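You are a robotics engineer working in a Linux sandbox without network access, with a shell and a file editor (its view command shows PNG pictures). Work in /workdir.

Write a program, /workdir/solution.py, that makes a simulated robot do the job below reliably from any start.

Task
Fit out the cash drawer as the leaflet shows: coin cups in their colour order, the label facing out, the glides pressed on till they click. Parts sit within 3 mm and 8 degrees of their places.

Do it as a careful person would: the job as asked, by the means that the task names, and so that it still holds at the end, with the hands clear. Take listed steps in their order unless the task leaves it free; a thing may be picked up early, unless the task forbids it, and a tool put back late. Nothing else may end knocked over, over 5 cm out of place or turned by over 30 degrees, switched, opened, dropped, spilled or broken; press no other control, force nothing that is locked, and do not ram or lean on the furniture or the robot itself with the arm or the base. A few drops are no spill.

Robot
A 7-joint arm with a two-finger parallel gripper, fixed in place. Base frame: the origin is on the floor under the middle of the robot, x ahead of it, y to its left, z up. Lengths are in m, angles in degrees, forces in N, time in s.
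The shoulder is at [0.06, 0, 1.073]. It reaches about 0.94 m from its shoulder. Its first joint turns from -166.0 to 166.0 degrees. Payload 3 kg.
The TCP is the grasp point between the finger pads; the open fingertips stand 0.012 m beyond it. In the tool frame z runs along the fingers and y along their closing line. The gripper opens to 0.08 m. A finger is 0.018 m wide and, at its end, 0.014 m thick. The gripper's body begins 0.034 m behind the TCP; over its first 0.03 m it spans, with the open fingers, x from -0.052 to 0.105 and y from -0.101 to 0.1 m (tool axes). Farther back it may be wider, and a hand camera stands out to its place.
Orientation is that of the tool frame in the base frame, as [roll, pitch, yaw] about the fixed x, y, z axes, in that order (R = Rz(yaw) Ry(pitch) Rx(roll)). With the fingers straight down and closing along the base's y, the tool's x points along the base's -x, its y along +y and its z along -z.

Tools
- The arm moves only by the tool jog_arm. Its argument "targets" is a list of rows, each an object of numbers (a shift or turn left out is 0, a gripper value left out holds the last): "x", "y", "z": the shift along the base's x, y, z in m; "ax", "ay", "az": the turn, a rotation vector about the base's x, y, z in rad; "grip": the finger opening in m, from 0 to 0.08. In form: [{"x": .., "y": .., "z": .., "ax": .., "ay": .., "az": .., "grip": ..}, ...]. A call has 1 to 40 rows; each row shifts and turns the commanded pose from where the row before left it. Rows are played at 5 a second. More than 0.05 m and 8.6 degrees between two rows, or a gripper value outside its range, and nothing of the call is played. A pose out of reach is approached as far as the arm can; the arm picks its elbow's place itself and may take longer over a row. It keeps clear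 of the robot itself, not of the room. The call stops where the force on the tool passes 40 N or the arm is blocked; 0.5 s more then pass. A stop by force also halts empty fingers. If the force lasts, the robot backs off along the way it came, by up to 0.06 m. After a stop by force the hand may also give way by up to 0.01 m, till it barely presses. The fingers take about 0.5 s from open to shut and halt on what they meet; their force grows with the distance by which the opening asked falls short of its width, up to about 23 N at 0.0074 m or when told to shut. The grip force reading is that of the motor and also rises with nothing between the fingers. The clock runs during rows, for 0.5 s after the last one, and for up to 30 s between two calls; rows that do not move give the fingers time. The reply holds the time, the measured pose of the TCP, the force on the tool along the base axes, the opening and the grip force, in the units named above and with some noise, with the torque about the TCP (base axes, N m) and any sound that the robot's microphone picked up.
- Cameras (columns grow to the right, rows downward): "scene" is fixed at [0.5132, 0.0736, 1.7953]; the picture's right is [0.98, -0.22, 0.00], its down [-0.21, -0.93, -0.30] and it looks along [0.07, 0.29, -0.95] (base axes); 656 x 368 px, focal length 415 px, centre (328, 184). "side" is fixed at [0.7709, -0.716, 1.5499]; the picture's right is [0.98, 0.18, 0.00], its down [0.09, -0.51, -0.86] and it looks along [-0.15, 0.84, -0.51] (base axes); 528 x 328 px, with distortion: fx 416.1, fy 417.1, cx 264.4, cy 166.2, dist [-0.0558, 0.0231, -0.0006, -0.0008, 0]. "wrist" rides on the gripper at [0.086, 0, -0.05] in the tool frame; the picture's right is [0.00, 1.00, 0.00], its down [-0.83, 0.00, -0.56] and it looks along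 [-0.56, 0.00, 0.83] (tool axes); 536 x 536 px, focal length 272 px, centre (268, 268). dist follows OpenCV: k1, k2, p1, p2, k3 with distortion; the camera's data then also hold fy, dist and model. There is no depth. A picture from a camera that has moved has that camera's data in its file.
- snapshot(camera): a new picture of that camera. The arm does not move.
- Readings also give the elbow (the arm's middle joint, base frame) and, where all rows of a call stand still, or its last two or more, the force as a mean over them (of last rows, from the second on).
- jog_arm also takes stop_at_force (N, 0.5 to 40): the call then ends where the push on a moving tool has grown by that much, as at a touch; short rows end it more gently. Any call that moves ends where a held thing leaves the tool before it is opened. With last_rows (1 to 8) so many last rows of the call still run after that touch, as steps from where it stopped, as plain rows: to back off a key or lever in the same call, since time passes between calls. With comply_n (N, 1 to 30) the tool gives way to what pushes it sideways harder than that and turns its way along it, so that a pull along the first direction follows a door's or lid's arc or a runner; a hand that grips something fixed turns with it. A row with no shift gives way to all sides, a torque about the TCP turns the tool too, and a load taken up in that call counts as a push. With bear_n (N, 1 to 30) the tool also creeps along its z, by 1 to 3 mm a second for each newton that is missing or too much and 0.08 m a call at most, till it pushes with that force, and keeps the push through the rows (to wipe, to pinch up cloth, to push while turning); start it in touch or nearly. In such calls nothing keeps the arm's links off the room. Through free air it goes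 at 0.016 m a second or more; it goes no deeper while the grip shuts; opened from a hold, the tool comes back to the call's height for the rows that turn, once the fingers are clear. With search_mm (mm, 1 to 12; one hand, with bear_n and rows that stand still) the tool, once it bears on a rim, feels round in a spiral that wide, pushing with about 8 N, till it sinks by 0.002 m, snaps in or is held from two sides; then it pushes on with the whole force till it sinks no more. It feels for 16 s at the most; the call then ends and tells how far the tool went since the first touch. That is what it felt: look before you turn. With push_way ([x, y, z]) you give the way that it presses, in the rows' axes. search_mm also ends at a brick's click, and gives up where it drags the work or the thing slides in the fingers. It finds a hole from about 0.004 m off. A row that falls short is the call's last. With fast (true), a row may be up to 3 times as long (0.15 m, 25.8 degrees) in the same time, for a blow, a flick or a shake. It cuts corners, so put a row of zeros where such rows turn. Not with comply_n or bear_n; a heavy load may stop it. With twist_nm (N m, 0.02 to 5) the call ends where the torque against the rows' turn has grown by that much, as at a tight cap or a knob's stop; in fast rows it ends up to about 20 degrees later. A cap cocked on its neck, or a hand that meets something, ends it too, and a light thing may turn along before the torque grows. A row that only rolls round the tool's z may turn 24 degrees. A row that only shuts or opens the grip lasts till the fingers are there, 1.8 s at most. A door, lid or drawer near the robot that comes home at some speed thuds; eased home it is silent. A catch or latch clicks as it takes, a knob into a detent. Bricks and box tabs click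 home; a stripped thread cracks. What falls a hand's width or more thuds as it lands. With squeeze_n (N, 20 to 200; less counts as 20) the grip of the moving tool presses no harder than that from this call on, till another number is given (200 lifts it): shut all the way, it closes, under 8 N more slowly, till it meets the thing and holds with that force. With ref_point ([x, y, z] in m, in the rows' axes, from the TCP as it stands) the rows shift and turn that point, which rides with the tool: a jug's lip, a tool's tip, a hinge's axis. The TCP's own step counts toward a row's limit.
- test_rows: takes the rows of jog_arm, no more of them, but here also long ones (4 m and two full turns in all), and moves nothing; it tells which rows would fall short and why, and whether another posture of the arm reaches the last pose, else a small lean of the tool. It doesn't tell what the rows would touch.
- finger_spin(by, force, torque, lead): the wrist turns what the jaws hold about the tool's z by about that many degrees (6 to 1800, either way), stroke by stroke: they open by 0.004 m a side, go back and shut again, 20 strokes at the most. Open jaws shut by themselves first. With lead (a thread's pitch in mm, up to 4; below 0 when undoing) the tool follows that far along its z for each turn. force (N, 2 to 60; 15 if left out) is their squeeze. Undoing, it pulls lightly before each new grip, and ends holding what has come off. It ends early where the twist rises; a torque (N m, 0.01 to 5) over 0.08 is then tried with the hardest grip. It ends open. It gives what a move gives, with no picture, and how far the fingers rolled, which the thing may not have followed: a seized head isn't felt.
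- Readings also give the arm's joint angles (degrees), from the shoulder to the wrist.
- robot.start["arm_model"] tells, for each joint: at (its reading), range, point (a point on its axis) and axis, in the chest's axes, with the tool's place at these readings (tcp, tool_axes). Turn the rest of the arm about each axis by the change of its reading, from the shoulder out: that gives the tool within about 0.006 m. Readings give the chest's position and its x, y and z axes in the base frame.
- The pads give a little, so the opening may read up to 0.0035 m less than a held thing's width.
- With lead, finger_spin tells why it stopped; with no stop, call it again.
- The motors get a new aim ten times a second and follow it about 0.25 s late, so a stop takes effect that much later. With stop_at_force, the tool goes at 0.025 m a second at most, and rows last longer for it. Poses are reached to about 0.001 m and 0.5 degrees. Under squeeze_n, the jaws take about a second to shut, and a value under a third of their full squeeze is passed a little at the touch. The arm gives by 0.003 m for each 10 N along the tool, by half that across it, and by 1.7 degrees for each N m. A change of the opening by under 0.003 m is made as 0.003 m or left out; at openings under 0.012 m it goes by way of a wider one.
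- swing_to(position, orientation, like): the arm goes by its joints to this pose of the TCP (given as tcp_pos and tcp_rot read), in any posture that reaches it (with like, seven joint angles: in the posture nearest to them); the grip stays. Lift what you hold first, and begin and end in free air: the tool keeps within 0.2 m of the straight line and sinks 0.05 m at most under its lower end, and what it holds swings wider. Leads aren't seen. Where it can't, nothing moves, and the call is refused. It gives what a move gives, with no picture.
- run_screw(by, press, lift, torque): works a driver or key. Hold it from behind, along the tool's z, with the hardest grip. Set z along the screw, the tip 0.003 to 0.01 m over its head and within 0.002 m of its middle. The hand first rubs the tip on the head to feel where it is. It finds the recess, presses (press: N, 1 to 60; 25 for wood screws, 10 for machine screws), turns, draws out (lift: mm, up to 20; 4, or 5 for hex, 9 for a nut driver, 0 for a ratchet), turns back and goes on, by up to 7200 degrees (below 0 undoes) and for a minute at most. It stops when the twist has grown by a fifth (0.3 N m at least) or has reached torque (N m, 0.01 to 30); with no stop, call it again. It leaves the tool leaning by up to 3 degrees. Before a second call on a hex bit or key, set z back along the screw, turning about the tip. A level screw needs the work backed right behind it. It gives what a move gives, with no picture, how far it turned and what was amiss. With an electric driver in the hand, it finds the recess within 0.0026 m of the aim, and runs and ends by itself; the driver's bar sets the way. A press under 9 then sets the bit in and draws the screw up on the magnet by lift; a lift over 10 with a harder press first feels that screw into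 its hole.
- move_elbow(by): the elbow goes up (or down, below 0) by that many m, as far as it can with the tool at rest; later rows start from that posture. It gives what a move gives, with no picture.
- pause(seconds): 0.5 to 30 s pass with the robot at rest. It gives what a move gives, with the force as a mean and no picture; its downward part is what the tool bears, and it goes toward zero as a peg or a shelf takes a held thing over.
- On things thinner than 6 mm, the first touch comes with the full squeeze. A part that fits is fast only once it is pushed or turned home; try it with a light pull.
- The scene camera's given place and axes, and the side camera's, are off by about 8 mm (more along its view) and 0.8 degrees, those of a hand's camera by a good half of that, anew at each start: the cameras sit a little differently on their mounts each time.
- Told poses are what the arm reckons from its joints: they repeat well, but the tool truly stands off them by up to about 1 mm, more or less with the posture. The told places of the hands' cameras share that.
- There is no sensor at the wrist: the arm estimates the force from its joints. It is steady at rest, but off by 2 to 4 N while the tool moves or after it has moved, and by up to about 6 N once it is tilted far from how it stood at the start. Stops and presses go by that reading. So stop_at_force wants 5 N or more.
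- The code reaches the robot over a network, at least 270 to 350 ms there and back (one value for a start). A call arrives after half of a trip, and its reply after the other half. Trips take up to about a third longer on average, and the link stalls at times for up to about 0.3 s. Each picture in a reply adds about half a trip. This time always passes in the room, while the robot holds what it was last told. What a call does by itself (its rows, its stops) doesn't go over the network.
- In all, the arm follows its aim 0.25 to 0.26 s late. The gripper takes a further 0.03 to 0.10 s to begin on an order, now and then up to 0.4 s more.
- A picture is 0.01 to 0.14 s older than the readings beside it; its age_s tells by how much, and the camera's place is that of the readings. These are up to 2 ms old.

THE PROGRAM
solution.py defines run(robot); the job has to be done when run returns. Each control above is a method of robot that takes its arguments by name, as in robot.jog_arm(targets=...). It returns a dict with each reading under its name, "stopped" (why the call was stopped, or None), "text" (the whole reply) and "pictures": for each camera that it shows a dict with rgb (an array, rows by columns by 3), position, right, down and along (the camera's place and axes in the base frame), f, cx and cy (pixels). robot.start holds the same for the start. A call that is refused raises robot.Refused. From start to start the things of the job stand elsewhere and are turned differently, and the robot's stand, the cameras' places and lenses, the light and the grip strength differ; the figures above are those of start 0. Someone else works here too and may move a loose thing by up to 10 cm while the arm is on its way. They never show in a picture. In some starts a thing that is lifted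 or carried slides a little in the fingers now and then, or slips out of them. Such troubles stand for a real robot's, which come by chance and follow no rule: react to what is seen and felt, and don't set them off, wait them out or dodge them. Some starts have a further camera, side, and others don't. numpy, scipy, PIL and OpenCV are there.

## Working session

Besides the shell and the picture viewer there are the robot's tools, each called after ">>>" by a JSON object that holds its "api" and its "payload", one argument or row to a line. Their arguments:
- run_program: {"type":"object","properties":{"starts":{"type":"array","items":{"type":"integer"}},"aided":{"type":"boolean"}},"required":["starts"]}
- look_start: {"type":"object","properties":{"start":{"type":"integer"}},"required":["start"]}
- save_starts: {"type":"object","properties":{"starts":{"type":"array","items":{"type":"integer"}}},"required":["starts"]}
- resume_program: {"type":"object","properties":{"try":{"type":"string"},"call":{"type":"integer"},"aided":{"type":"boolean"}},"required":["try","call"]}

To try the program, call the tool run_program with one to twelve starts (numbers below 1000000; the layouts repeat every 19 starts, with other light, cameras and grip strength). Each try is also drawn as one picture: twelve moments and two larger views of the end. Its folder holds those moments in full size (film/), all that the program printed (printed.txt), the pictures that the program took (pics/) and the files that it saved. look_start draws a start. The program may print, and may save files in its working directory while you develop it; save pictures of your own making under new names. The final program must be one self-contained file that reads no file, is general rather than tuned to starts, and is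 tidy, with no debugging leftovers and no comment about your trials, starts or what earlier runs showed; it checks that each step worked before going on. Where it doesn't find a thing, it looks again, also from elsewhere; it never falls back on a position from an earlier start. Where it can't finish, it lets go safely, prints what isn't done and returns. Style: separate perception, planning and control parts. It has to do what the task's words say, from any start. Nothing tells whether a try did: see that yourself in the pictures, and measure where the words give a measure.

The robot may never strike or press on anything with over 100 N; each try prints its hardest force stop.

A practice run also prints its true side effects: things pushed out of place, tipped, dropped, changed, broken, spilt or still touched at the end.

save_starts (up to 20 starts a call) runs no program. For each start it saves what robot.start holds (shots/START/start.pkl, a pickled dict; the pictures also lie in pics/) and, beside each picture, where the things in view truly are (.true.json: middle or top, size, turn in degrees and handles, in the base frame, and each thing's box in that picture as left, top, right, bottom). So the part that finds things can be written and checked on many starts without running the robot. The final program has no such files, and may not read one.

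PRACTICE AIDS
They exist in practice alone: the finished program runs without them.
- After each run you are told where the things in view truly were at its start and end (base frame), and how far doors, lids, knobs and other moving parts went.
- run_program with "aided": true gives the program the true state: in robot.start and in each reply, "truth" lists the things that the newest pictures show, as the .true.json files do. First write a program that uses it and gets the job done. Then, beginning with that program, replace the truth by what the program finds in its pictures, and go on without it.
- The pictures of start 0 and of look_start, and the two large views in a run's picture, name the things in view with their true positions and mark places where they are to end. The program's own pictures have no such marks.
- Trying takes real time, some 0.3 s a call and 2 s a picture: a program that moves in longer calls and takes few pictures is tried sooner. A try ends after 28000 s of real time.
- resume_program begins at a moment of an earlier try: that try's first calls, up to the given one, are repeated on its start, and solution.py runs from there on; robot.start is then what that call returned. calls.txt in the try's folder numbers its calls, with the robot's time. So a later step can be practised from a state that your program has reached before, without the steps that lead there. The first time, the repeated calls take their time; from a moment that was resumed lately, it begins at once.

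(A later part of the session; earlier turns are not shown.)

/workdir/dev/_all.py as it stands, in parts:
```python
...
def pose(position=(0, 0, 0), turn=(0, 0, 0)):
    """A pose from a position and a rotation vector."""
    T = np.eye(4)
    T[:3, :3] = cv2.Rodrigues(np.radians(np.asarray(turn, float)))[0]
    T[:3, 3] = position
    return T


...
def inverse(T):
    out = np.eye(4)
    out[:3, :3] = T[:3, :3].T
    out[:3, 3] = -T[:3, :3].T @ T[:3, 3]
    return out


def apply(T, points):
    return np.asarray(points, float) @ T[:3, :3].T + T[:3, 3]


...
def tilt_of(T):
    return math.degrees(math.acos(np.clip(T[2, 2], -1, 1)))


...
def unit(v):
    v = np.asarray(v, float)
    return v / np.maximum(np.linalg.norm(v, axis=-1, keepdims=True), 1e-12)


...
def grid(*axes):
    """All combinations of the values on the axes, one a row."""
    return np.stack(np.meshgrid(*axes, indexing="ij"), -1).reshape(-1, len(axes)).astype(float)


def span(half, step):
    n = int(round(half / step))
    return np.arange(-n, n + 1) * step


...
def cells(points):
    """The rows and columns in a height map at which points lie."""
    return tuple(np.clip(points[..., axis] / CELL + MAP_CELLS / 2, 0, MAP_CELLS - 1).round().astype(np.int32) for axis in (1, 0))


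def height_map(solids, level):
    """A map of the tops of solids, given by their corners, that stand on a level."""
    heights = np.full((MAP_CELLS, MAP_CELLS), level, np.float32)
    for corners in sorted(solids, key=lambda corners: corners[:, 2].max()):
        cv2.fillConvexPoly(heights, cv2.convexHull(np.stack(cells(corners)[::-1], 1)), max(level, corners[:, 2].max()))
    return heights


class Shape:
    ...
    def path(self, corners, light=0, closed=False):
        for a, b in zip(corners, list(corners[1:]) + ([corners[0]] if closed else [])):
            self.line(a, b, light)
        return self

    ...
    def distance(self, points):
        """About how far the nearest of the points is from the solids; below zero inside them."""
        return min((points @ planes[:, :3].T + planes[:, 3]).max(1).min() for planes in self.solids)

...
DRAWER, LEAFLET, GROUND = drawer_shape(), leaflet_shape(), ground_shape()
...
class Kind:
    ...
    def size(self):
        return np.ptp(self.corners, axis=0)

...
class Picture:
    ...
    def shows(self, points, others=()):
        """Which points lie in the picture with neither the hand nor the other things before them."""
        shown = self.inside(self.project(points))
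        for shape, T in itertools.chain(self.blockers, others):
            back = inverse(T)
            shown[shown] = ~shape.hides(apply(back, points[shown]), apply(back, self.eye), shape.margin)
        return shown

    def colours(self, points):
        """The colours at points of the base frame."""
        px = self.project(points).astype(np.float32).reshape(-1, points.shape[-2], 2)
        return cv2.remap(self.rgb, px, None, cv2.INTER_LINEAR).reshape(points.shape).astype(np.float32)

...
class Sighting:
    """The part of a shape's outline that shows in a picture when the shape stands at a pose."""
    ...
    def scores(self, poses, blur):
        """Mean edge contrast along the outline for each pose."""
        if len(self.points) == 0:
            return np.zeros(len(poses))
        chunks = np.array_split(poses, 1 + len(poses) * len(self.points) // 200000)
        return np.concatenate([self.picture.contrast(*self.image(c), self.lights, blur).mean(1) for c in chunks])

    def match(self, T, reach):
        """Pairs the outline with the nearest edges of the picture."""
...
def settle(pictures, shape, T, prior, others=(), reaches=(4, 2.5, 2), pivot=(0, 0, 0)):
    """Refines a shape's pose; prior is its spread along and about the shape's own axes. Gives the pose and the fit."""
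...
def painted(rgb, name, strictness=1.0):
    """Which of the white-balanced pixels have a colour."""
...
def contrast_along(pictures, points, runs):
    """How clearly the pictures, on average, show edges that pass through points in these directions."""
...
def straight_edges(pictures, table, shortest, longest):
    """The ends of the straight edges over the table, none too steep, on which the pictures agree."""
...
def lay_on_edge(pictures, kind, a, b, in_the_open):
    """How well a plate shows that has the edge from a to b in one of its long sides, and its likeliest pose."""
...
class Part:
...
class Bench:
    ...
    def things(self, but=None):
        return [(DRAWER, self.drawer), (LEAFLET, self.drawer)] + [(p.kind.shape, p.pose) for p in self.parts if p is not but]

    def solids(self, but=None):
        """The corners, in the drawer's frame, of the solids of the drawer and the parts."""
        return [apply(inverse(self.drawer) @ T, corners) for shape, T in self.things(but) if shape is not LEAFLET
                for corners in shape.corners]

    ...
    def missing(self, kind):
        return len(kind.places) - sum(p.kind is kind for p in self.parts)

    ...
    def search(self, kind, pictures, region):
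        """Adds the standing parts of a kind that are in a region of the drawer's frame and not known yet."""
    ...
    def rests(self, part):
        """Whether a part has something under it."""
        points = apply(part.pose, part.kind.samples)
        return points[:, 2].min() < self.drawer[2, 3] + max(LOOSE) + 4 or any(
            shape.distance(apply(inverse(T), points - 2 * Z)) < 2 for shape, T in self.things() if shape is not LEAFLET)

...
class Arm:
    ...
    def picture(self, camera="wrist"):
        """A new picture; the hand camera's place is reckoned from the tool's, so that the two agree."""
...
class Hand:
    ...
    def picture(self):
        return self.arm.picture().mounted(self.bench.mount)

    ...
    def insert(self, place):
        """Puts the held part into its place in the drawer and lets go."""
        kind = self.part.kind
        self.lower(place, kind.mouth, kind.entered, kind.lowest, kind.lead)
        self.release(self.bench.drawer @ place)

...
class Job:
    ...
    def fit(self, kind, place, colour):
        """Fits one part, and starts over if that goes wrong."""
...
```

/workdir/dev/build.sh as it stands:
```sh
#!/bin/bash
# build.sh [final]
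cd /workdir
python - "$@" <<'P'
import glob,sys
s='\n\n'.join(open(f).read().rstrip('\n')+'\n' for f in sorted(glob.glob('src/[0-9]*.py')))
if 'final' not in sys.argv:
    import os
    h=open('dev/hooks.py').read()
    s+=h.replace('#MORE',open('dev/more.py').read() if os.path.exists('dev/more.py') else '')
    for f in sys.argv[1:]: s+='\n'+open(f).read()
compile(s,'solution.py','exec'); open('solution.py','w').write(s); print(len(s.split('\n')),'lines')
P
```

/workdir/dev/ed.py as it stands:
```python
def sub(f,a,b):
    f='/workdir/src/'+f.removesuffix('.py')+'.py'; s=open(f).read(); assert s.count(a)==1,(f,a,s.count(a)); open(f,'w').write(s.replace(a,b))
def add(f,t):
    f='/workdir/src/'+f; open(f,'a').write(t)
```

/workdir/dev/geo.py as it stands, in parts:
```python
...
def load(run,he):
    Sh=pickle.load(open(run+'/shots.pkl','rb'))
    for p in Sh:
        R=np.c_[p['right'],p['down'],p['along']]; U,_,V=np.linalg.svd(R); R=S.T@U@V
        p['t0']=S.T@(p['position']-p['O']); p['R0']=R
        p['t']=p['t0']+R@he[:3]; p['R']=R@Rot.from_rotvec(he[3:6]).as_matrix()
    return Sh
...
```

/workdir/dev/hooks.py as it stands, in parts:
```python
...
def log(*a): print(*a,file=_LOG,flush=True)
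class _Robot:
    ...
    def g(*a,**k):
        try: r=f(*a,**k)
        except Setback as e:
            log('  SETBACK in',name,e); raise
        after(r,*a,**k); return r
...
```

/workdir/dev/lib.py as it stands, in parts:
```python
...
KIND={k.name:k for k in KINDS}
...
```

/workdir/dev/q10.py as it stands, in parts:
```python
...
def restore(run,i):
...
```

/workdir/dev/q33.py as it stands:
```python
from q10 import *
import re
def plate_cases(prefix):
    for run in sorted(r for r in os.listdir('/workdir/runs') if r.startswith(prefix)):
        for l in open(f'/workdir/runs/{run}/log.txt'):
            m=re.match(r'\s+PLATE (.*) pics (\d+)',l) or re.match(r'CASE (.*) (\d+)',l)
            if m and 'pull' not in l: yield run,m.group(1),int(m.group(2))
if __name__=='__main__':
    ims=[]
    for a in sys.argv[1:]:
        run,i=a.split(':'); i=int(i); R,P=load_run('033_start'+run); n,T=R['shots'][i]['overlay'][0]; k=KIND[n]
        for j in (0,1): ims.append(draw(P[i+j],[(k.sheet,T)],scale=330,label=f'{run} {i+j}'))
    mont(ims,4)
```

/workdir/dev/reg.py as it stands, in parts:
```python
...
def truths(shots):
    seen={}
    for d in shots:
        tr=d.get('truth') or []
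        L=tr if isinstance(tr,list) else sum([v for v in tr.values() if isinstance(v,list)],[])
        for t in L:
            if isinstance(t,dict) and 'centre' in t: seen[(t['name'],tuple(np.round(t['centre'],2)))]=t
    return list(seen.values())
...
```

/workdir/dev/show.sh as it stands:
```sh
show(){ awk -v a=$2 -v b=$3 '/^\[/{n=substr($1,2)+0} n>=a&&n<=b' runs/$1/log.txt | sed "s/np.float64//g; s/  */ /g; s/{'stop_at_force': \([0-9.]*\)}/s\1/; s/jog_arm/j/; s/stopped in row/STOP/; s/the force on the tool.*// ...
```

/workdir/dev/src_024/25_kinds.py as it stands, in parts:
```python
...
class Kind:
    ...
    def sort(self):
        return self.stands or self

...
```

```bash
cd /workdir; python - <<'P'
import sys; sys.path.insert(0,'dev')
from ed import sub
sub('45_colours','"pale": (0, 361, 0, 0.4, 0.1, 2)','"grey": (0, 361, 0, 0.25, 0.08, 2)')
sub('50_bench','"pale"','"grey"')
sub('48_plates','''def lay_on_edge(pictures, kind, a, b, in_the_open):''','''def lay_on_edge(pictures, kind, a, b, in_the_open, white):''')
sub('48_plates','''        scores[keep] = contrast_along(pictures, points[keep], runs[keep]).mean(1)
''','''        face = grid(span(0.44, 0.22) * length, [0], (4, height / 2, height - 4)) @ turns[keep] + poses[keep, None, :3, 3]
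        grey = np.mean([painted(picture.colours(face) / white, "grey").mean(1) for picture in pictures], 0)
        scores[keep] = contrast_along(pictures, points[keep], runs[keep]).mean(1) - 0.3 * (1 - grey)
''')
sub('50_bench','*edge, in_the_open)','*edge, in_the_open, self.white)')
P
dev/build.sh; cat > dev/q34.py <<'P'
from q33 import *
import pickle
def cands(b,kind,pictures):
    ground = cv2.erode(height_map([*b.solids(), *GROUND.corners], 0), np.ones((3, 3)))
    def in_the_open(points):
        local = apply(inverse(b.drawer), points)
        return (local[..., 2] > ground[cells(local)] - 4) & (local[..., 1] < 135 + 200 * (abs(local[..., 0]) > 220))
    edges = straight_edges(pictures, b.drawer[2, 3], 12 + 0.15 * kind.size[0], kind.size[0] + 6)
    tried,out=[],[]; others=b.things()+[(GROUND,b.drawer)]
    for score, T in sorted((lay_on_edge(pictures, kind, *edge, in_the_open, b.white) for edge in edges), key=lambda g: -g[0]):
        middle = apply(T, kind.middle)
        if len(tried) < 30 and score > 0.15 and all(np.linalg.norm(middle - o) > 3 for o in tried):
            tried.append(middle); T, fit = settle(pictures, kind.sheet, T, (3, 3, 3, 5, 2, 2), others, (6, 4, 2.5, 2), kind.middle)
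            out.append((score,T,fit.support,fit.count))
    n=len(b.parts); b.search(kind,pictures,(-480,440,-270,170))
    for p in b.parts[n:]: out.append((-1,p.pose,1,999))
    return out
GROUND.margin=-2.5
if __name__=='__main__':
    half=int(sys.argv[1]); C=[]
    allc=[c for pre in sys.argv[2:] for c in plate_cases(pre)]; runs=sorted({c[0] for c in allc})
    for run,name,i in allc:
        if runs.index(run)%2!=half: continue
        R,P,b,pl=restore(run,i); k=KIND[name]; n=len(b.parts)
        if not b.missing(k): b.parts=[p for p in b.parts if p.pose[2,3]>500]; n=len(b.parts)
        out=cands(b,k,P[i:i+3]); b.parts=b.parts[:n]
        L={tuple(t['centre']):t['tilt'] for t in truths(R['shots'][i:i+3]) if name.split()[0] in t['name']}
        L=[(1000*np.array(c),t) for c,t in L.items() if all(np.linalg.norm(1000*np.array(c)-apply(p.pose,k.middle))>4 for p in b.parts if p.kind is k)]
        C.append((run,name,i,L,out))
    pickle.dump(C,open(f'/workdir/dev/cands{half}_{sys.argv[2]}.pkl','wb'))
P
grep -n "def load_run\|def survey\|cache" dev/reg.py dev/lib.py; (OMP_NUM_THREADS=1 python dev/q34.py 0 033 029 > /tmp/c0.txt 2>&1 &  OMP_NUM_THREADS=1 python dev/q34.py 1 033 029 > /tmp/c1.txt 2>&1; wait); tail -3 /tmp/c0.txt /tmp/c1.txt; ls -la dev/*.pkl
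```

```text
2339 lines
dev/reg.py:10:def survey(run):
dev/lib.py:78:@functools.lru_cache(1)
dev/lib.py:104:def load_run(run):
Still running in the background as job /tmp/bash_jobs.1000/f6f664fc2c16 (pid 5300).
```

```bash
cd /workdir; source dev/show.sh; W=150 show 033_start75 213 230 | grep -v "^\[.*pause"; echo; W=150 show 033_start74 218 232 | grep -E "PRESSED|SECURE|INSERTED"
```

```text
[213] j 29 s12.0 [ -91.85 -123.96 71.11] F [-1.3, 1.7, -1.0] op 0.002 
[214] j 4 s8.0 [ -91.92 -123.75 66.81] F [-0.4, 1.1, 0.6] op 0.002 
 INSERTED label [-0.07 -0.2 13.17 0.1 0.16 0.13]
[215] j 1 [ -91.99 -123.82 66.81] F [-0.2, 0.9, 0.6] op 0.015 
[216] j 5 [ -92.06 -123.75 106.51] F [0.0, 0.0, -1.8] op 0.015 
[217] j 1 [ -92.06 -123.75 106.31] F [-0.2, -0.1, -1.9] op 0.0 
[218] j 1 [ -91.42 -129.34 106.61] F [-1.5, -0.2, -1.2] op 0.0 
[219] j 5 s8.0 [ -91.56 -129.76 83.11] F [-0.1, -0.6, -0.8] op 0.0 
[220] j 22 s15 [ -91. -129.62 71.91] F [-1.3, -1.6, 0.6] op 0.0 STOP 18: 
[221] j 4 [ -91.92 -129.41 94.51] F [-1.3, -1.0, -1.3] op 0.0 
 PRESSED label 15 [2.52 0.99]
[222] j 1 [ -91.92 -129.27 94.31] F [-1.3, -1.0, -1.4] op 0.0 
[223] j 5 s8.0 [ -91.7 -129.34 82.41] F [-0.2, 0.3, 0.8] op 0.0 
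[224] j 25 s22.5 [ -90.01 -125.94 73.31] F [11.0, 0.7, 13.0] op 0.0 STOP 21: 
[225] j 4 [ -91.7 -129.34 92.41] F [-0.4, -1.0, -2.5] op 0.0 
 PRESSED label 22.5 [3.96 4.21]
 SECURE label False [ 0. -0. 0. 0. 0. 0.]
 SETBACK in fetch the label can't be gripped where it is
 TUG label [ -92. -124. 69.] [ -0. -35. 0.]
[226] j 7 [ -91.77 -124.03 123.91] F [0.0, -1.0, 0.5] op 0.0 
[227] j 6 s8.0 [ -91.7 -123.4 94.81] F [1.4, -0.2, -2.1] op 0.0 
[228] j 4 s8.0 [ -91.63 -123.47 78.31] F [0.9, 0.8, -1.0] op 0.0 
[229] j 12 s8.0 [ -91.49 -122.34 68.91] F [-5.7, -2.2, 8.5] op 0.0 STOP 9: 
[230] j 18 {'bear_n': 8.0} [ -91.7 -130.33 68.61] F [-1.2, -1.4, -0.8] op 0.0 stops so far: 1, the hardest at 118 N | STOP 6: 

 INSERTED label [ 0.45 -0.12 12.54 -0.17 -0.03 0.11]
```

```bash
cd /workdir; for r in runs/03[013]_*; do echo -n "${r#runs/}: "; grep -E "INSERTED label|PRESSED label|SECURE label" $r/log.txt | sed 's/  */ /g; s/INSERTED label/I/; s/PRESSED label/P/; s/SECURE label/S/; s/\[ *0\. .*//; s/\[ *-0\. .*//' | tr '\n' ' ' | cut -c1-150; echo; done; grep -B3 "PRESSED label" runs/031_start6[678]/log.txt | grep "stop_at_force': 15" | cut -c1-330
```

```text
030_start60:  I [ 0.31 0.36 13.03 0.04 0.16 -0.12]  P 15 [0.34 1.48]  S True  

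030_start61:  I [-0.54 0.31 12.95 0. 0.01 0.07]  P 15 [-0.34 0.76]  S True  

030_start62:  I [ 0.3 0.92 12.91 0.12 -0.23 0.08]  P 15 [0.06 0.17]  S True  

030_start63: 
030_start64:  I [-0.41 -0.43 13.14 0.02 0.22 0.16]  P 15 [0.86 0.54]  S True  

030_start65:  I [-0.13 0.43 13.54 0.13 -0.31 0.01]  P 15 [1.22 0.08]  S True  

031_start66:  I [-0.08 -0.14 12.95 0.33 0.14 0.07]  P 15 [0.05 1.18]  S True  

031_start67:  I [ 0.87 0.17 13.13 0.28 -0.06 0.34]  P 15 [0.21 0.1 ]  S True  

031_start68:  I [ 0.11 0.05 13.45 -0.25 0.1 0.15]  P 15 [-0.97 0.78]  S True  

031_start69:  I [-0.69 0.8 12.86 0.41 -0.14 0. ]  P 15 [0.27 0.13]  S True  

031_start70:  I [ 0.77 -0.57 12.95 -0.12 -0.24 0.18]  P 15 [-0.21 1.43]  S True  

031_start71:  I [ 0.2 0.13 13. 0.06 0.24 0.2 ]  P 15 [0.3 1.47]  S True  

033_start72: 
033_start73: 
033_start74:  I [ 0.45 -0.12 12.54 -0.17 -0.03 0.11]  P 15 [0.34 0.51]  S True  

033_start75:  I [-0.07 -0.2 13.17 0.1 0.16 0.13]  P 15 [2.52 0.99]  P 22.5 [3.96 4.21]  S False  

runs/031_start66/log.txt-[352] jog_arm 22 {'stop_at_force': 15} [ -91.58 -116.6    69.49] F [-3.9, 2.2, 11.7] op 0.0 stopped in row 17: the force on the tool changed by as much as was asked; the commanded pose now lies on the row's line, as far along as the tool got
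runs/031_start67/log.txt-[347] jog_arm 22 {'stop_at_force': 15} [ -91.85 -117.57   69.64] F [0.3, -3.6, 7.4] op 0.0 stopped in row 16: the force on the tool changed by as much as was asked; the commanded pose now lies on the row's line, as far along as the tool got
runs/031_start68/log.txt-[350] jog_arm 21 {'stop_at_force': 15} [ -92.16 -116.77   68.4 ] F [-0.7, 0.5, 1.9] op 0.0 stopped in row 18: the force on the tool changed by as much as was asked; the commanded pose now lies on the row's line, as far along as the tool got
```

```bash
cd /workdir; cat /tmp/bash_jobs.1000/f6f664fc2c16/stdout | tail -8; cat > dev/q35.py <<'P'
from q33 import *
import pickle,glob
GROUND.margin=-2.5
def feats(b,pictures,kind,T):
    others=b.things()+[(GROUND,b.drawer)]; L,_,H=kind.size; mid=apply(T,kind.middle)
    good,shown=np.zeros(4),np.zeros(4); even=[]; tot=np.zeros(4); grey=[]
    face=apply(T,kind.middle+grid(np.linspace(-1,1,15)*(L/2-2.5),[0],np.linspace(-1,1,7)*(H/2-2.5)))
    for p in pictures:
        if abs(unit(p.eye-mid)@T[:3,1])<0.2: continue
        v=Sighting(p,kind.sheet,T,others).match(T,2); q=(v.points-kind.middle)/(L/2,1,H/2)
        side=np.c_[q[:,2],-q[:,2],q[:,0],-q[:,0]].argmax(1); g=(abs(v.distance)<1.3)&(v.strength>2)
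        good+=np.bincount(side,g,4); shown+=np.bincount(side,None,4)
        c=p.colours(face)[p.shows(face,others)]/b.white
        if len(c)>10:
            l=np.log(c.mean(1)+5); even+=list(abs(l-np.median(l))<0.3); grey+=list(painted(c,'grey'))
    room=np.array([min(shape.distance(apply(inverse(U),[x])) for shape,U in b.things()) for x in face[::2]])
    pts=apply(T,kind.middle+grid(np.linspace(-.5,.5,9)*L,[0],np.linspace(-.5,.5,3)*H))
    cut=min(min(shape.distance(apply(inverse(U),pts)) for shape,U in b.things()),GROUND.distance(apply(inverse(b.drawer),pts)))
    return dict(good=good,shown=shown,even=np.mean(even) if even else 0,grey=np.mean(grey) if grey else 0,n=len(grey),room=np.median(room),cut=cut,rests=b.rests(Part(kind,T)),low=pts[:,2].min()-b.drawer[2,3])
if __name__=='__main__':
    out=[]
    for f in glob.glob(f'/workdir/dev/cands{sys.argv[1]}_*.pkl'):
        last=None
        for run,name,i,L,C in pickle.load(open(f,'rb')):
            R,P,b,pl=restore(run,i); k=KIND[name]; b.parts=[p for p in b.parts if p.pose[2,3]>500]; rows=[]
            for score,T,sup,cnt in C:
                if sup<0.5: continue
                m=apply(T,k.middle); tl=tilt_of(T)
                d=min([np.linalg.norm(m-c)+0.3*min(abs(tl-t),abs(180-tl-t)) for c,t in L],default=999)
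                rows.append(dict(feats(b,P[i:i+3],k,T),d=d,score=score,sup=sup,cnt=cnt,T=T,at=apply(inverse(b.drawer),m),tilt=tl))
            out.append((run,name,i,[(apply(inverse(b.drawer),c).round(),t) for c,t in L],rows))
    pickle.dump(out,open(f'/workdir/dev/feats{sys.argv[1]}.pkl','wb'))
P
time (OMP_NUM_THREADS=1 python dev/q35.py 0 & OMP_NUM_THREADS=1 python dev/q35.py 1; wait)
```

```text
-rw-r--r-- 1 agent agent   277833 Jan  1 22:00 dev/cands1_033.pkl
-rw-r--r-- 1 agent agent 20700548 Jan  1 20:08 dev/fingers.pkl
-rw-r--r-- 1 agent agent    13352 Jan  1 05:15 dev/g1_023_start4.pkl
-rw-r--r-- 1 agent agent    35471 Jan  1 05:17 dev/g1_023_start5.pkl
-rw-r--r-- 1 agent agent     4441 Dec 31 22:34 dev/md0.pkl
-rw-r--r-- 1 agent agent     4340 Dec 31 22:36 dev/md1.0.pkl
-rw-r--r-- 1 agent agent     4340 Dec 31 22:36 dev/md2.2.pkl
-rw-r--r-- 1 agent agent     5671 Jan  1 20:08 dev/mounts.pkl
real	1m34.783s
user	2m39.147s
sys	0m6.811s
```

```bash
cd /workdir; cat > dev/q36.py <<'P'
import pickle,sys,numpy as np
np.set_printoptions(suppress=True,precision=2,linewidth=200)
C=sorted(pickle.load(open('dev/feats0.pkl','rb'))+pickle.load(open('dev/feats1.pkl','rb')),key=lambda c:(c[0],c[2]))
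def merit(r):
    sides=(r['good']+1)/(r['shown']+3)
    return (0.5*sides.mean()+0.5*np.sort(sides)[:2].mean())*r['even']*r['grey']
def ok(r): return r['rests'] and r['cut']>-2.5 and r['room']>4
def fmt(r): return f"m {merit(r):.2f} sd {(r['good']/np.maximum(r['shown'],1)).round(1)} {r['shown'].astype(int)} ev {r['even']:.2f} gr {r['grey']:.2f} rm {r['room']:.0f} cut {r['cut']:.1f} d {r['d']:.0f}".replace('  ',' ')
if __name__=='__main__':
  for run,name,i,L,rows in C:
    t=max([r for r in rows if r['d']<5],key=merit,default=None); f=max([r for r in rows if r['d']>=5 and ok(r)],key=merit,default=None)
    mt=merit(t) if t else 0; mf=merit(f) if f else 0
    if t and ok(t) and mt>0.55 and mf<0.4: continue
    print(run[2]+run[-2:],name[0:2],i,[(c.astype(int).tolist(),tl) for c,tl in L][:1],'| T',fmt(t) if t and (mt<0.55 or not ok(t)) else round(mt,2),'| F',fmt(f)+f" {f['at'].round()} {f['tilt']:.0f}" if mf>=0.4 else round(mf,2))
P
python dev/q36.py | sed 's/  */ /g; s/\. / /g; s/\[ /[/g' | cut -c1-200
```

```text
950 la 15 [([-20, -156, 1], 90)] | T 0.79 | F m 0.59 sd [0.5 1 1 1 ] [22 18 13 9] ev 0.87 gr 0.96 rm 7 cut 0.3 d 111 [-95 -129 34.] 7
950 lo 23 [([2, -47, 59], 4)] | T 0.77 | F m 0.58 sd [1 0.9 0.6 0.7] [115 106 17 14] ev 0.88 gr 0.95 rm 53 cut -0.7 d 18 [20 -46 59.] 4
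951 la 15 [([-111, -237, 1], 90)] | T 0.96 | F m 0.57 sd [0.5 1 1 0.7] [63 53 9 12] ev 0.92 gr 1.00 rm 4 cut -0.8 d 143 [-89 -126 32.] 3
951 cr 25 [([-211, -56, 27], 0)] | T m 0.19 sd [1 0 0.3 0.9] [161 0 27 27] ev 0.79 gr 0.51 rm 39 cut -5.0 d 2 | F m 0.48 sd [0.6 1 0.6 0.7] [148 157 16 35] ev 0.78 gr 0.99 rm 9 cut 1.8 d 73 [-162 -21 
952 la 15 [([-89, -154, 1], 90)] | T 0.96 | F m 0.62 sd [0.8 1 1 0.7] [22 20 15 15] ev 0.84 gr 1.00 rm 7 cut 0.5 d 72 [-90 -129 41.] 3
952 lo 23 [([-34, -61, 36], 89)] | T 0.74 | F m 0.51 sd [0.9 0.9 0.1 0.9] [330 333 54 18] ev 0.86 gr 0.98 rm 28 cut 4.2 d 42 [-74 -68 46.] 93
953 la 15 [([-81, -156, 0], 90)] | T 0.96 | F m 0.51 sd [0.3 1 0.9 0.9] [22 20 15 15] ev 0.83 gr 1.00 rm 7 cut 0.3 d 75 [-89 -129 39.] 3
953 lo 23 [([-180, -67, 52], 88)] | T m 0.54 sd [1 1 0.1 0.9] [328 334 36 47] ev 0.94 gr 0.99 rm 13 cut 1.6 d 2 | F 0.03
954 la 15 [([-96, -140, 19], 0)] | T 0.73 | F m 0.48 sd [0.8 0.7 0.9 0.7] [20 21 9 15] ev 0.77 gr 0.89 rm 7 cut 0.8 d 23 [-91 -129 31.] 19
954 cr 25 [([-118, 0, 52], 47)] | T m 0.48 sd [0.9 1 1 0.7] [190 237 37 54] ev 0.56 gr 1.00 rm 22 cut -1.8 d 1 | F 0.32
955 la 15 [([-109, -150, 1], 90)] | T 0.93 | F m 0.75 sd [0.8 1 1 1 ] [22 18 12 9] ev 0.91 gr 1.00 rm 6 cut 0.3 d 64 [-94 -129 31.] 9
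955 lo 23 [([-302, -52, 40], 4)] | T m 0.31 sd [0.9 0.9 0.6 0.8] [230 174 35 35] ev 0.69 gr 0.61 rm 13 cut -2.0 d 1 | F 0.18
372 la 15 [([-87, -152, 1], 90)] | T 0.96 | F m 0.71 sd [0.5 1 1 1 ] [22 20 15 15] ev 0.98 gr 1.00 rm 8 cut 0.7 d 72 [-91 -130 41.] 2
372 la 18 [([306, -248, 1], 90)] | T 0.96 | F m 0.43 sd [0.7 1 0 0.6] [9 20 0 15] ev 0.83 gr 1.00 rm 8 cut 0.6 d 237 [124 -130 16.] 25
372 la 24 [([306, -249, 1], 90)] | T 0.96 | F m 0.40 sd [0.4 1 0.4 0 ] [7 20 15 0] ev 0.92 gr 1.00 rm 9 cut 0.7 d 233 [128 -131 16.] 25
372 la 33 [([303, -250, 1], 90)] | T 0.96 | F m 0.56 sd [0.9 1 0.8 0 ] [7 20 15 0] ev 0.94 gr 1.00 rm 9 cut 0.8 d 234 [126 -131 17.] 25
372 la 42 [([305, -248, 1], 90)] | T 0.96 | F m 0.46 sd [0.6 1 0.7 0 ] [8 20 15 0] ev 0.89 gr 1.00 rm 9 cut 0.7 d 235 [125 -131 17.] 25
372 cr 51 [([-175, -52, 12], 110)] | T 0 | F 0.33
372 cr 54 [([-175, -52, 12], 110)] | T 0 | F 0.23
372 cr 57 [([-175, -52, 12], 110)] | T 0 | F 0.28
372 cr 60 [([-175, -52, 12], 110)] | T 0 | F m 0.47 sd [0.5 1 0.6 0.5] [133 119 18 17] ev 0.88 gr 1.00 rm 20 cut -0.3 d 82 [-171 -28 74.] 17
372 cr 63 [([-175, -52, 12], 110)] | T 0 | F 0.38
372 cr 66 [([-175, -52, 12], 110)] | T 0 | F 0.25
372 cr 69 [([-175, -52, 12], 110)] | T 0 | F m 0.50 sd [0.5 0.9 0.7 0.5] [131 136 18 17] ev 0.90 gr 1.00 rm 22 cut 0.5 d 83 [-172 -29 75.] 17
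372 cr 74 [([-175, -52, 12], 110)] | T 0 | F 0.3
372 cr 77 [([-175, -52, 12], 110)] | T 0 | F m 0.48 sd [0.8 0.6 0.8 0.6] [133 136 18 17] ev 0.79 gr 0.98 rm 21 cut 1.2 d 82 [-171 -30 74.] 16
372 cr 81 [([-175, -52, 12], 110)] | T m 0.14 sd [1 0 0.9 0.3] [161 0 27 27] ev 0.64 gr 0.45 rm 68 cut -5.0 d 1 | F 0.34
372 cr 84 [([-175, -52, 12], 110)] | T 0 | F 0.4
372 cr 87 [([-175, -52, 12], 110)] | T 0 | F 0.27
372 cr 90 [([-175, -52, 12], 110)] | T m 0.64 sd [0.8 1 0.8 0.8] [152 161 35 35] ev 0.80 gr 1.00 rm 36 cut 5.3 d 1 | F m 0.46 sd [0.5 1 0.4 0.5] [226 187 34 51] ev 0.88 gr 1.00 rm 11 cut -1.4 d 175 [1
372 cr 93 [([-175, -52, 12], 110)] | T m 0.49 sd [0.6 0.9 0.6 0.5] [151 161 35 35] ev 0.86 gr 0.99 rm 33 cut 4.7 d 3 | F m 0.47 sd [0.3 0.8 1 0.9] [240 207 45 54] ev 0.76 gr 0.96 rm 13 cut -2.2 d 90 [
372 cr 96 [([-175, -52, 12], 110)] | T m 0.58 sd [0.7 1 0.8 0.7] [150 160 36 36] ev 0.80 gr 1.00 rm 35 cut 5.9 d 1 | F m 0.40 sd [0.2 0.9 0.6 1 ] [48 72 8 18] ev 0.77 gr 1.00 rm 8 cut -1.1 d 99 [16 95
372 cr 102 [([-175, -52, 12], 110)] | T 0.58 | F m 0.58 sd [0.9 0.8 0.2 0.9] [160 139 36 35] ev 0.95 gr 1.00 rm 34 cut -1.9 d 141 [72 5 60.] 21
372 cr 105 [([-175, -52, 12], 110)] | T 0.76 | F m 0.60 sd [0.9 1 0 1 ] [146 137 2 34] ev 0.93 gr 1.00 rm 36 cut -1.8 d 137 [71 5 60.] 159
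373 la 15 [([-62, -148, 1], 90)] | T 0.89 | F m 0.69 sd [0.9 1 0.9 1 ] [22 20 15 15] ev 0.82 gr 1.00 rm 8 cut 0.3 d 75 [-89 -130 38.] 3
373 la 18 [([-64, -154, 1], 90)] | T 0.86 | F m 0.52 sd [0.5 1 0.8 0.8] [21 17 6 9] ev 0.85 gr 1.00 rm 7 cut -0.8 d 77 [-94 -129 35.] 7
373 la 21 [([-71, -155, 1], 90)] | T 0.86 | F m 0.67 sd [0.9 0.9 0.9 0.7] [20 22 15 15] ev 0.87 gr 1.00 rm 10 cut 0.6 d 85 [-89 -132 53.] 173
373 la 24 [([-79, -154, 1], 90)] | T 0.89 | F m 0.76 sd [1 1 1 0.9] [22 17 7 15] ev 0.93 gr 1.00 rm 5 cut 0.1 d 64 [-89 -128 30.] 10
373 la 27 [([-86, -155, 1], 90)] | T 0.89 | F m 0.74 sd [0.8 1 1 0.8] [21 19 6 12] ev 0.97 gr 1.00 rm 5 cut 0.6 d 121 [-0 -127 31.] 6
373 la 30 [([-77, -155, 1], 90)] | T 0.84 | F m 0.62 sd [0.5 1 1 1 ] [22 18 12 9] ev 0.89 gr 1.00 rm 6 cut 0.1 d 71 [-95 -129 34.] 6
373 la 33 [([-85, -157, 1], 90)] | T 0.85 | F m 0.67 sd [0.6 1 0.8 0.9] [21 19 5 15] ev 1.00 gr 1.00 rm 5 cut -1.1 d 118 [-2 -127 32.] 7
373 la 36 [([305, -247, 1], 90)] | T 0.89 | F m 0.49 sd [1 0.7 0.5 0.7] [1 21 15 6] ev 0.99 gr 0.97 rm 13 cut -0.6 d 106 [324 -171 32.] 161
373 la 39 [([317, -246, 1], 90)] | T 0.87 | F m 0.60 sd [0.7 0.7 0.7 0.6] [43 41 30 30] ev 0.98 gr 0.97 rm 20 cut 6.4 d 174 [335 -85 36.] 61
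373 la 42 [([326, -245, 1], 90)] | T 0.88 | F m 0.60 sd [0.8 1 1 0.3] [21 21 15 15] ev 0.98 gr 0.97 rm 27 cut 6.6 d 171 [345 -101 42.] 154
373 la 45 [([319, -241, 1], 90)] | T 0.9 | F m 0.48 sd [0.6 0.9 0.6 0.5] [43 18 27 30] ev 0.92 gr 0.88 rm 17 cut -1.9 d 177 [346 -91 31.] 18
373 lo 49 [([-78, -63, 42], 83)] | T 0.75 | F m 0.42 sd [0.7 0.9 0.4 0.6] [337 114 23 40] ev 0.80 gr 0.95 rm 8 cut 1.7 d 113 [10 -109 61.] 41
373 lo 55 [([6, -46, 51], 10)] | T 0.66 | F m 0.48 sd [0.6 1 0.7 0.4] [97 115 16 17] ev 0.88 gr 0.94 rm 55 cut -0.3 d 16 [21 -44 47.] 169
373 cr 63 [([260, -247, 3], 90)] | T 0.81 | F m 0.49 sd [0.7 0.8 0.7 0.7] [186 124 52 18] ev 0.72 gr 0.97 rm 4 cut -1.4 d 264 [57 -128 36.] 174
373 cr 66 [([41, -117, 54], 90)] | T 0.69 | F m 0.59 sd [0.6 1 0.7 0.9] [229 125 36 40] ev 0.85 gr 1.00 rm 14 cut 1.1 d 230 [42 86 42.] 178
373 cr 69 [([290, -247, 3], 90)] | T 0.8 | F m 0.40 sd [0.4 0.6 0.8 0.4] [241 238 52 52] ev 0.98 gr 0.90 rm 120 cut 19.8 d 116 [370 -324 13.] 75
373 cr 75 [([-72, -7, 59], 22)] | T 0 | F 0.38
373 cr 78 [([-72, -7, 59], 22)] | T 0 | F m 0.48 sd [1 0.9 0.1 0.7] [149 146 18 18] ev 0.92 gr 1.00 rm 35 cut 0.1 d 14 [-72 6 54.] 22
373 cr 81 [([-72, -7, 59], 22)] | T 0.83 | F m 0.50 sd [0.5 0.7 0.6 0.6] [179 237 53 54] ev 0.92 gr 1.00 rm 15 cut 0.4 d 140 [30 -74 53.] 102
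374 la 15 [([-109, -194, 24], 1)] | T m 0.57 sd [1 0 1 1.] [22 0 11 11] ev 0.92 gr 0.92 rm 66 cut -5.0 d 1 | F m 0.51 sd [1 1 0.9 1 ] [21 21 8 3] ev 0.80 gr 0.86 rm 6 cut -0.5 d 70 [-90 -128 27.] 7
374 la 18 [([-109, -194, 24], 1)] | T m 0.60 sd [1 0 1 1.] [22 0 11 11] ev 0.95 gr 0.95 rm 66 cut -5.0 d 1 | F m 0.61 sd [0.9 0.8 1 0.8] [22 18 8 8] ev 0.88 gr 0.98 rm 6 cut -0.7 d 72 [-94 -128 29.] 1
374 la 21 [([-109, -194, 24], 1)] | T 0 | F m 0.51 sd [1 0.6 1 0.2] [21 20 12 14] ev 0.98 gr 1.00 rm 7 cut 1.1 d 146 [-153 -75 63.] 42
374 la 24 [([-109, -194, 24], 1)] | T m 0.09 sd [1 0 0.6 0.9] [21 0 11 11] ev 0.80 gr 0.20 rm 66 cut -5.0 d 1 | F m 0.73 sd [1 1 1 0.6] [19 24 7 30] ev 1.00 gr 1.00 rm 19 cut 1.1 d 160 [-138 -51 73.] 
374 la 27 [([-109, -194, 24], 1)] | T m 0.57 sd [1 0 1 1.] [22 0 11 11] ev 0.92 gr 0.92 rm 66 cut -5.0 d 1 | F m 0.73 sd [0.9 1 1 0.9] [22 18 12 12] ev 0.89 gr 1.00 rm 6 cut -0.3 d 69 [-95 -129 35.] 6
374 la 30 [([-109, -194, 24], 1)] | T m 0.58 sd [1 0 1 1.] [22 0 11 11] ev 0.93 gr 0.93 rm 66 cut -5.0 d 1 | F m 0.44 sd [0.5 1 0.3 0.6] [42 28 24 10] ev 0.93 gr 1.00 rm 4 cut 0.5 d 162 [-158 -51 58.]
374 la 33 [([-109, -194, 24], 1)] | T m 0.58 sd [1 0 1 1.] [22 0 11 11] ev 0.93 gr 0.93 rm 66 cut -5.0 d 1 | F m 0.72 sd [0.8 1 1 0.9] [22 18 13 11] ev 0.92 gr 1.00 rm 6 cut 0.4 d 70 [-96 -129 34.] 7
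374 la 36 [([-109, -194, 24], 1)] | T m 0.57 sd [1 0 1 1.] [22 0 11 11] ev 0.93 gr 0.92 rm 66 cut -5.0 d 1 | F m 0.66 sd [0.9 0.8 1 0.9] [22 19 10 9] ev 0.87 gr 1.00 rm 6 cut -0.4 d 71 [-94 -128 30.] 
374 la 39 [([-109, -194, 24], 1)] | T m 0.08 sd [1 0 0.5 0.9] [21 0 11 11] ev 0.80 gr 0.20 rm 65 cut -5.0 d 1 | F m 0.66 sd [0.8 0.8 1 0.8] [22 20 15 15] ev 0.89 gr 1.00 rm 7 cut 1.3 d 73 [-90 -129 46
374 la 42 [([-109, -194, 24], 1)] | T m 0.11 sd [1 0 1 1.] [22 0 11 11] ev 0.80 gr 0.20 rm 65 cut -5.0 d 1 | F m 0.47 sd [0.5 1 0.6 0.3] [42 42 30 30] ev 0.99 gr 1.00 rm 15 cut 2.1 d 140 [-150 -76 73.
374 lo 48 [([-18, -49, 52], 11)] | T 0.87 | F m 0.44 sd [1 0.9 0.5 0.4] [115 114 18 17] ev 0.85 gr 0.92 rm 20 cut 0.0 d 79 [9 -116 73.] 22
374 cr 53 [([-179, -52, 11], 118)] | T m 0.69 sd [1 1 0.8 0.5] [46 242 53 40] ev 0.97 gr 0.98 rm 21 cut -2.6 d 2 | F m 0.51 sd [0.6 1 0.5 0.7] [139 36 26 35] ev 0.86 gr 0.95 rm 18 cut -1.8 d 103 [-148
374 cr 56 [([-179, -56, 11], 118)] | T 0 | F m 0.47 sd [0.4 0.9 0.5 0.9] [222 223 28 33] ev 0.82 gr 1.00 rm 16 cut 1.0 d 151 [-43 -70 55.] 85
374 cr 59 [([-179, -49, 11], 118)] | T 0.77 | F m 0.44 sd [0.5 0.7 0.6 1 ] [204 165 20 17] ev 0.73 gr 0.99 rm 23 cut 0.5 d 150 [-48 -68 69.] 80
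374 cr 62 [([-179, -49, 11], 118)] | T 0 | F m 0.44 sd [0.7 0.8 1 0.2] [228 158 15 34] ev 0.81 gr 1.00 rm 15 cut -0.0 d 149 [-44 -70 49.] 94
374 cr 65 [([-179, -49, 11], 118)] | T 0.88 | F m 0.44 sd [0.6 0.7 0.6 0.4] [177 239 50 49] ev 0.95 gr 0.86 rm 25 cut -0.4 d 14 [-185 -59 18.] 118
374 cr 71 [([-179, -49, 11], 118)] | T 0.77 | F m 0.48 sd [0.4 0.8 0.7 1 ] [227 119 35 6] ev 0.82 gr 1.00 rm 16 cut -0.8 d 86 [-118 -1 43.] 69
374 cr 74 [([-179, -50, 11], 118)] | T 0.72 | F m 0.82 sd [0.9 1 1 0.9] [74 80 17 8] ev 0.98 gr 1.00 rm 9 cut 2.6 d 81 [-167 -16 62.] 1
374 cr 77 [([-177, -44, 15], 130)] | T 0 | F m 0.56 sd [1 0 1 0.8] [79 0 33 18] ev 0.86 gr 1.00 rm 20 cut -2.4 d 289 [93 1 24.] 0
374 cr 80 [([-177, -44, 15], 130)] | T m 0.81 sd [1 1 0.7 1 ] [20 208 32 42] ev 0.99 gr 0.99 rm 2 cut -0.8 d 2 | F m 0.61 sd [1 0.9 0.6 0.7] [85 206 44 27] ev 0.92 gr 0.93 rm 8 cut -0.6 d 8 [-208 -36 
374 cr 83 [([-177, -44, 15], 130)] | T m 0.60 sd [0.7 1 1 0.4] [14 242 26 51] ev 1.00 gr 0.97 rm 1 cut 0.2 d 4 | F m 0.49 sd [0.3 1 0.8 1 ] [221 37 36 26] ev 0.76 gr 0.99 rm 16 cut 0.2 d 91 [-121 -0 5
374 cr 86 [([-177, -44, 15], 130)] | T m 0.58 sd [0.3 1 0.8 0.8] [207 222 54 17] ev 0.97 gr 1.00 rm 3 cut 0.1 d 1 | F m 0.40 sd [0.6 0.8 0.3 0 ] [68 80 17 0] ev 1.00 gr 1.00 rm 170 cut 99.3 d 354 [-14
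374 cr 89 [([-177, -44, 15], 130)] | T 0 | F m 0.56 sd [0.7 1 0.9 0.9] [179 184 18 18] ev 0.70 gr 0.99 rm 12 cut 0.2 d 153 [-44 -69 57.] 89
374 cr 92 [([-177, -44, 15], 130)] | T 0 | F m 0.44 sd [0.8 0.9 0.6 0.4] [161 48 35 31] ev 0.89 gr 0.89 rm 15 cut -0.5 d 80 [-165 -9 69.] 2
374 cr 95 [([-177, -44, 15], 130)] | T 0 | F m 0.53 sd [0.3 1 0.9 1 ] [238 78 54 20] ev 0.76 gr 1.00 rm 16 cut 0.1 d 92 [-121 -0 54.] 86
374 cr 98 [([-177, -44, 15], 130)] | T m 0.67 sd [0.9 1 0.9 0.4] [10 242 31 49] ev 1.00 gr 0.98 rm 1 cut 0.1 d 2 | F m 0.60 sd [0.6 0.9 0.7 1 ] [229 191 37 15] ev 0.88 gr 0.98 rm 12 cut -0.2 d 84 [-12
374 cr 101 [([-177, -44, 15], 130)] | T 0 | F m 0.42 sd [0 0.9 0.5 0.6] [0 160 34 34] ev 0.89 gr 0.93 rm 16 cut -1.3 d 73 [-154 -21 71.] 154
375 la 15 [([-107, -206, 24], 0)] | T m 0.53 sd [1 0 1 1.] [22 0 11 11] ev 0.91 gr 0.88 rm 72 cut -5.0 d 0 | F m 0.65 sd [1 0.9 0.5 0.9] [20 21 15 12] ev 0.93 gr 1.00 rm 13 cut 0.9 d 129 [-4 -137 29.]
375 la 18 [([-107, -206, 24], 0)] | T m 0.10 sd [1 0 1 0.9] [21 0 11 11] ev 0.77 gr 0.20 rm 72 cut -5.0 d 0 | F m 0.70 sd [1 1 1 0.4] [21 21 15 15] ev 1.00 gr 1.00 rm 9 cut 6.6 d 245 [124 -131 33.] 17
375 la 21 [([-107, -206, 24], 0)] | T m 0.08 sd [1 0 0.4 0.9] [21 0 11 11] ev 0.80 gr 0.20 rm 71 cut -5.0 d 0 | F m 0.57 sd [1 1 1 0.] [21 21 15 15] ev 1.00 gr 1.00 rm 7 cut 5.6 d 246 [125 -129 31.] 1
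375 la 24 [([-107, -206, 24], 0)] | T m 0.40 sd [1 0 0.3 1 ] [21 0 11 11] ev 0.95 gr 0.92 rm 72 cut -5.0 d 1 | F m 0.72 sd [0.8 1 0.7 1 ] [22 20 15 15] ev 0.97 gr 1.00 rm 11 cut 2.2 d 132 [0 -135 23.]
375 la 27 [([-107, -206, 24], 0)] | T m 0.38 sd [1 0 0.5 1 ] [21 0 11 11] ev 0.88 gr 0.84 rm 72 cut -5.0 d 0 | F m 0.79 sd [0.9 1 1 0.8] [22 20 15 15] ev 0.99 gr 1.00 rm 10 cut 1.2 d 133 [1 -134 23.] 
375 la 30 [([-107, -206, 24], 0)] | T m 0.10 sd [1 0 0.7 1 ] [42 0 22 22] ev 0.80 gr 0.21 rm 72 cut -5.0 d 0 | F m 0.80 sd [1 1 1 0.7] [21 21 15 15] ev 1.00 gr 1.00 rm 8 cut 7.0 d 241 [120 -130 33.] 1
375 la 33 [([-107, -206, 24], 0)] | T m 0.10 sd [1 0 0.8 0.9] [42 0 22 22] ev 0.80 gr 0.20 rm 72 cut -5.0 d 0 | F m 0.64 sd [1 1 0.6 0.9] [21 21 15 15] ev 0.88 gr 0.98 rm 10 cut 6.6 d 75 [-88 -136 35.
375 la 36 [([-107, -206, 24], 0)] | T m 0.58 sd [1 0 1 1.] [22 0 11 11] ev 0.96 gr 0.91 rm 72 cut -5.0 d 1 | F m 0.73 sd [0.9 1 0.9 1 ] [21 21 15 15] ev 0.95 gr 0.93 rm 12 cut 7.2 d 71 [-94 -138 29.] 
375 la 39 [([-107, -206, 24], 0)] | T m 0.57 sd [1 0 1 1.] [22 0 11 11] ev 0.93 gr 0.92 rm 72 cut -5.0 d 0 | F m 0.69 sd [0.8 1 0.9 0.9] [22 20 15 15] ev 0.93 gr 0.92 rm 13 cut 9.1 d 70 [-96 -140 36.]
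375 la 42 [([-107, -206, 24], 0)] | T m 0.07 sd [1 0 1 1.] [29 0 5 22] ev 0.86 gr 0.12 rm 72 cut -5.0 d 0 | F 0.4
375 lo 48 [([-222, -75, 52], 88)] | T m 0.54 sd [1 1 0.1 0.9] [334 331 36 53] ev 0.88 gr 1.00 rm 11 cut 0.9 d 3 | F m 0.42 sd [1 0.7 0 0.7] [84 80 0 18] ev 0.73 gr 1.00 rm 5 cut -0.1 d 236 [-18 -129 2
375 cr 56 [([-109, -12, 54], 53)] | T m 0.30 sd [1 1 0.7 0.9] [241 221 53 47] ev 0.37 gr 1.00 rm 24 cut -2.8 d 2 | F 0.39
375 cr 61 [([-252, -67, 27], 0)] | T m 0.19 sd [1 0 0.9 1 ] [161 0 27 27] ev 0.69 gr 0.41 rm 39 cut -5.0 d 1 | F m 0.43 sd [0.7 0.5 0.7 0.4] [128 138 30 14] ev 0.84 gr 0.97 rm 14 cut -0.1 d 121 [-162 
375 cr 64 [([-252, -67, 27], 0)] | T m 0.20 sd [1 0 0.9 0.9] [140 0 14 26] ev 0.71 gr 0.43 rm 39 cut -5.0 d 2 | F m 0.49 sd [0.8 0.7 0 1 ] [42 3 0 17] ev 0.94 gr 1.00 rm 8 cut -1.5 d 216 [-60 -135 18.
375 cr 67 [([-252, -67, 27], 0)] | T m 0.03 sd [1 0 1 0.9] [152 0 6 24] ev 0.93 gr 0.05 rm 40 cut -5.0 d 1 | F 0.32
375 cr 70 [([-252, -67, 27], 0)] | T m 0.22 sd [1 0 0.9 0.9] [160 0 28 28] ev 0.56 gr 0.59 rm 39 cut -5.0 d 1 | F 0.4
```

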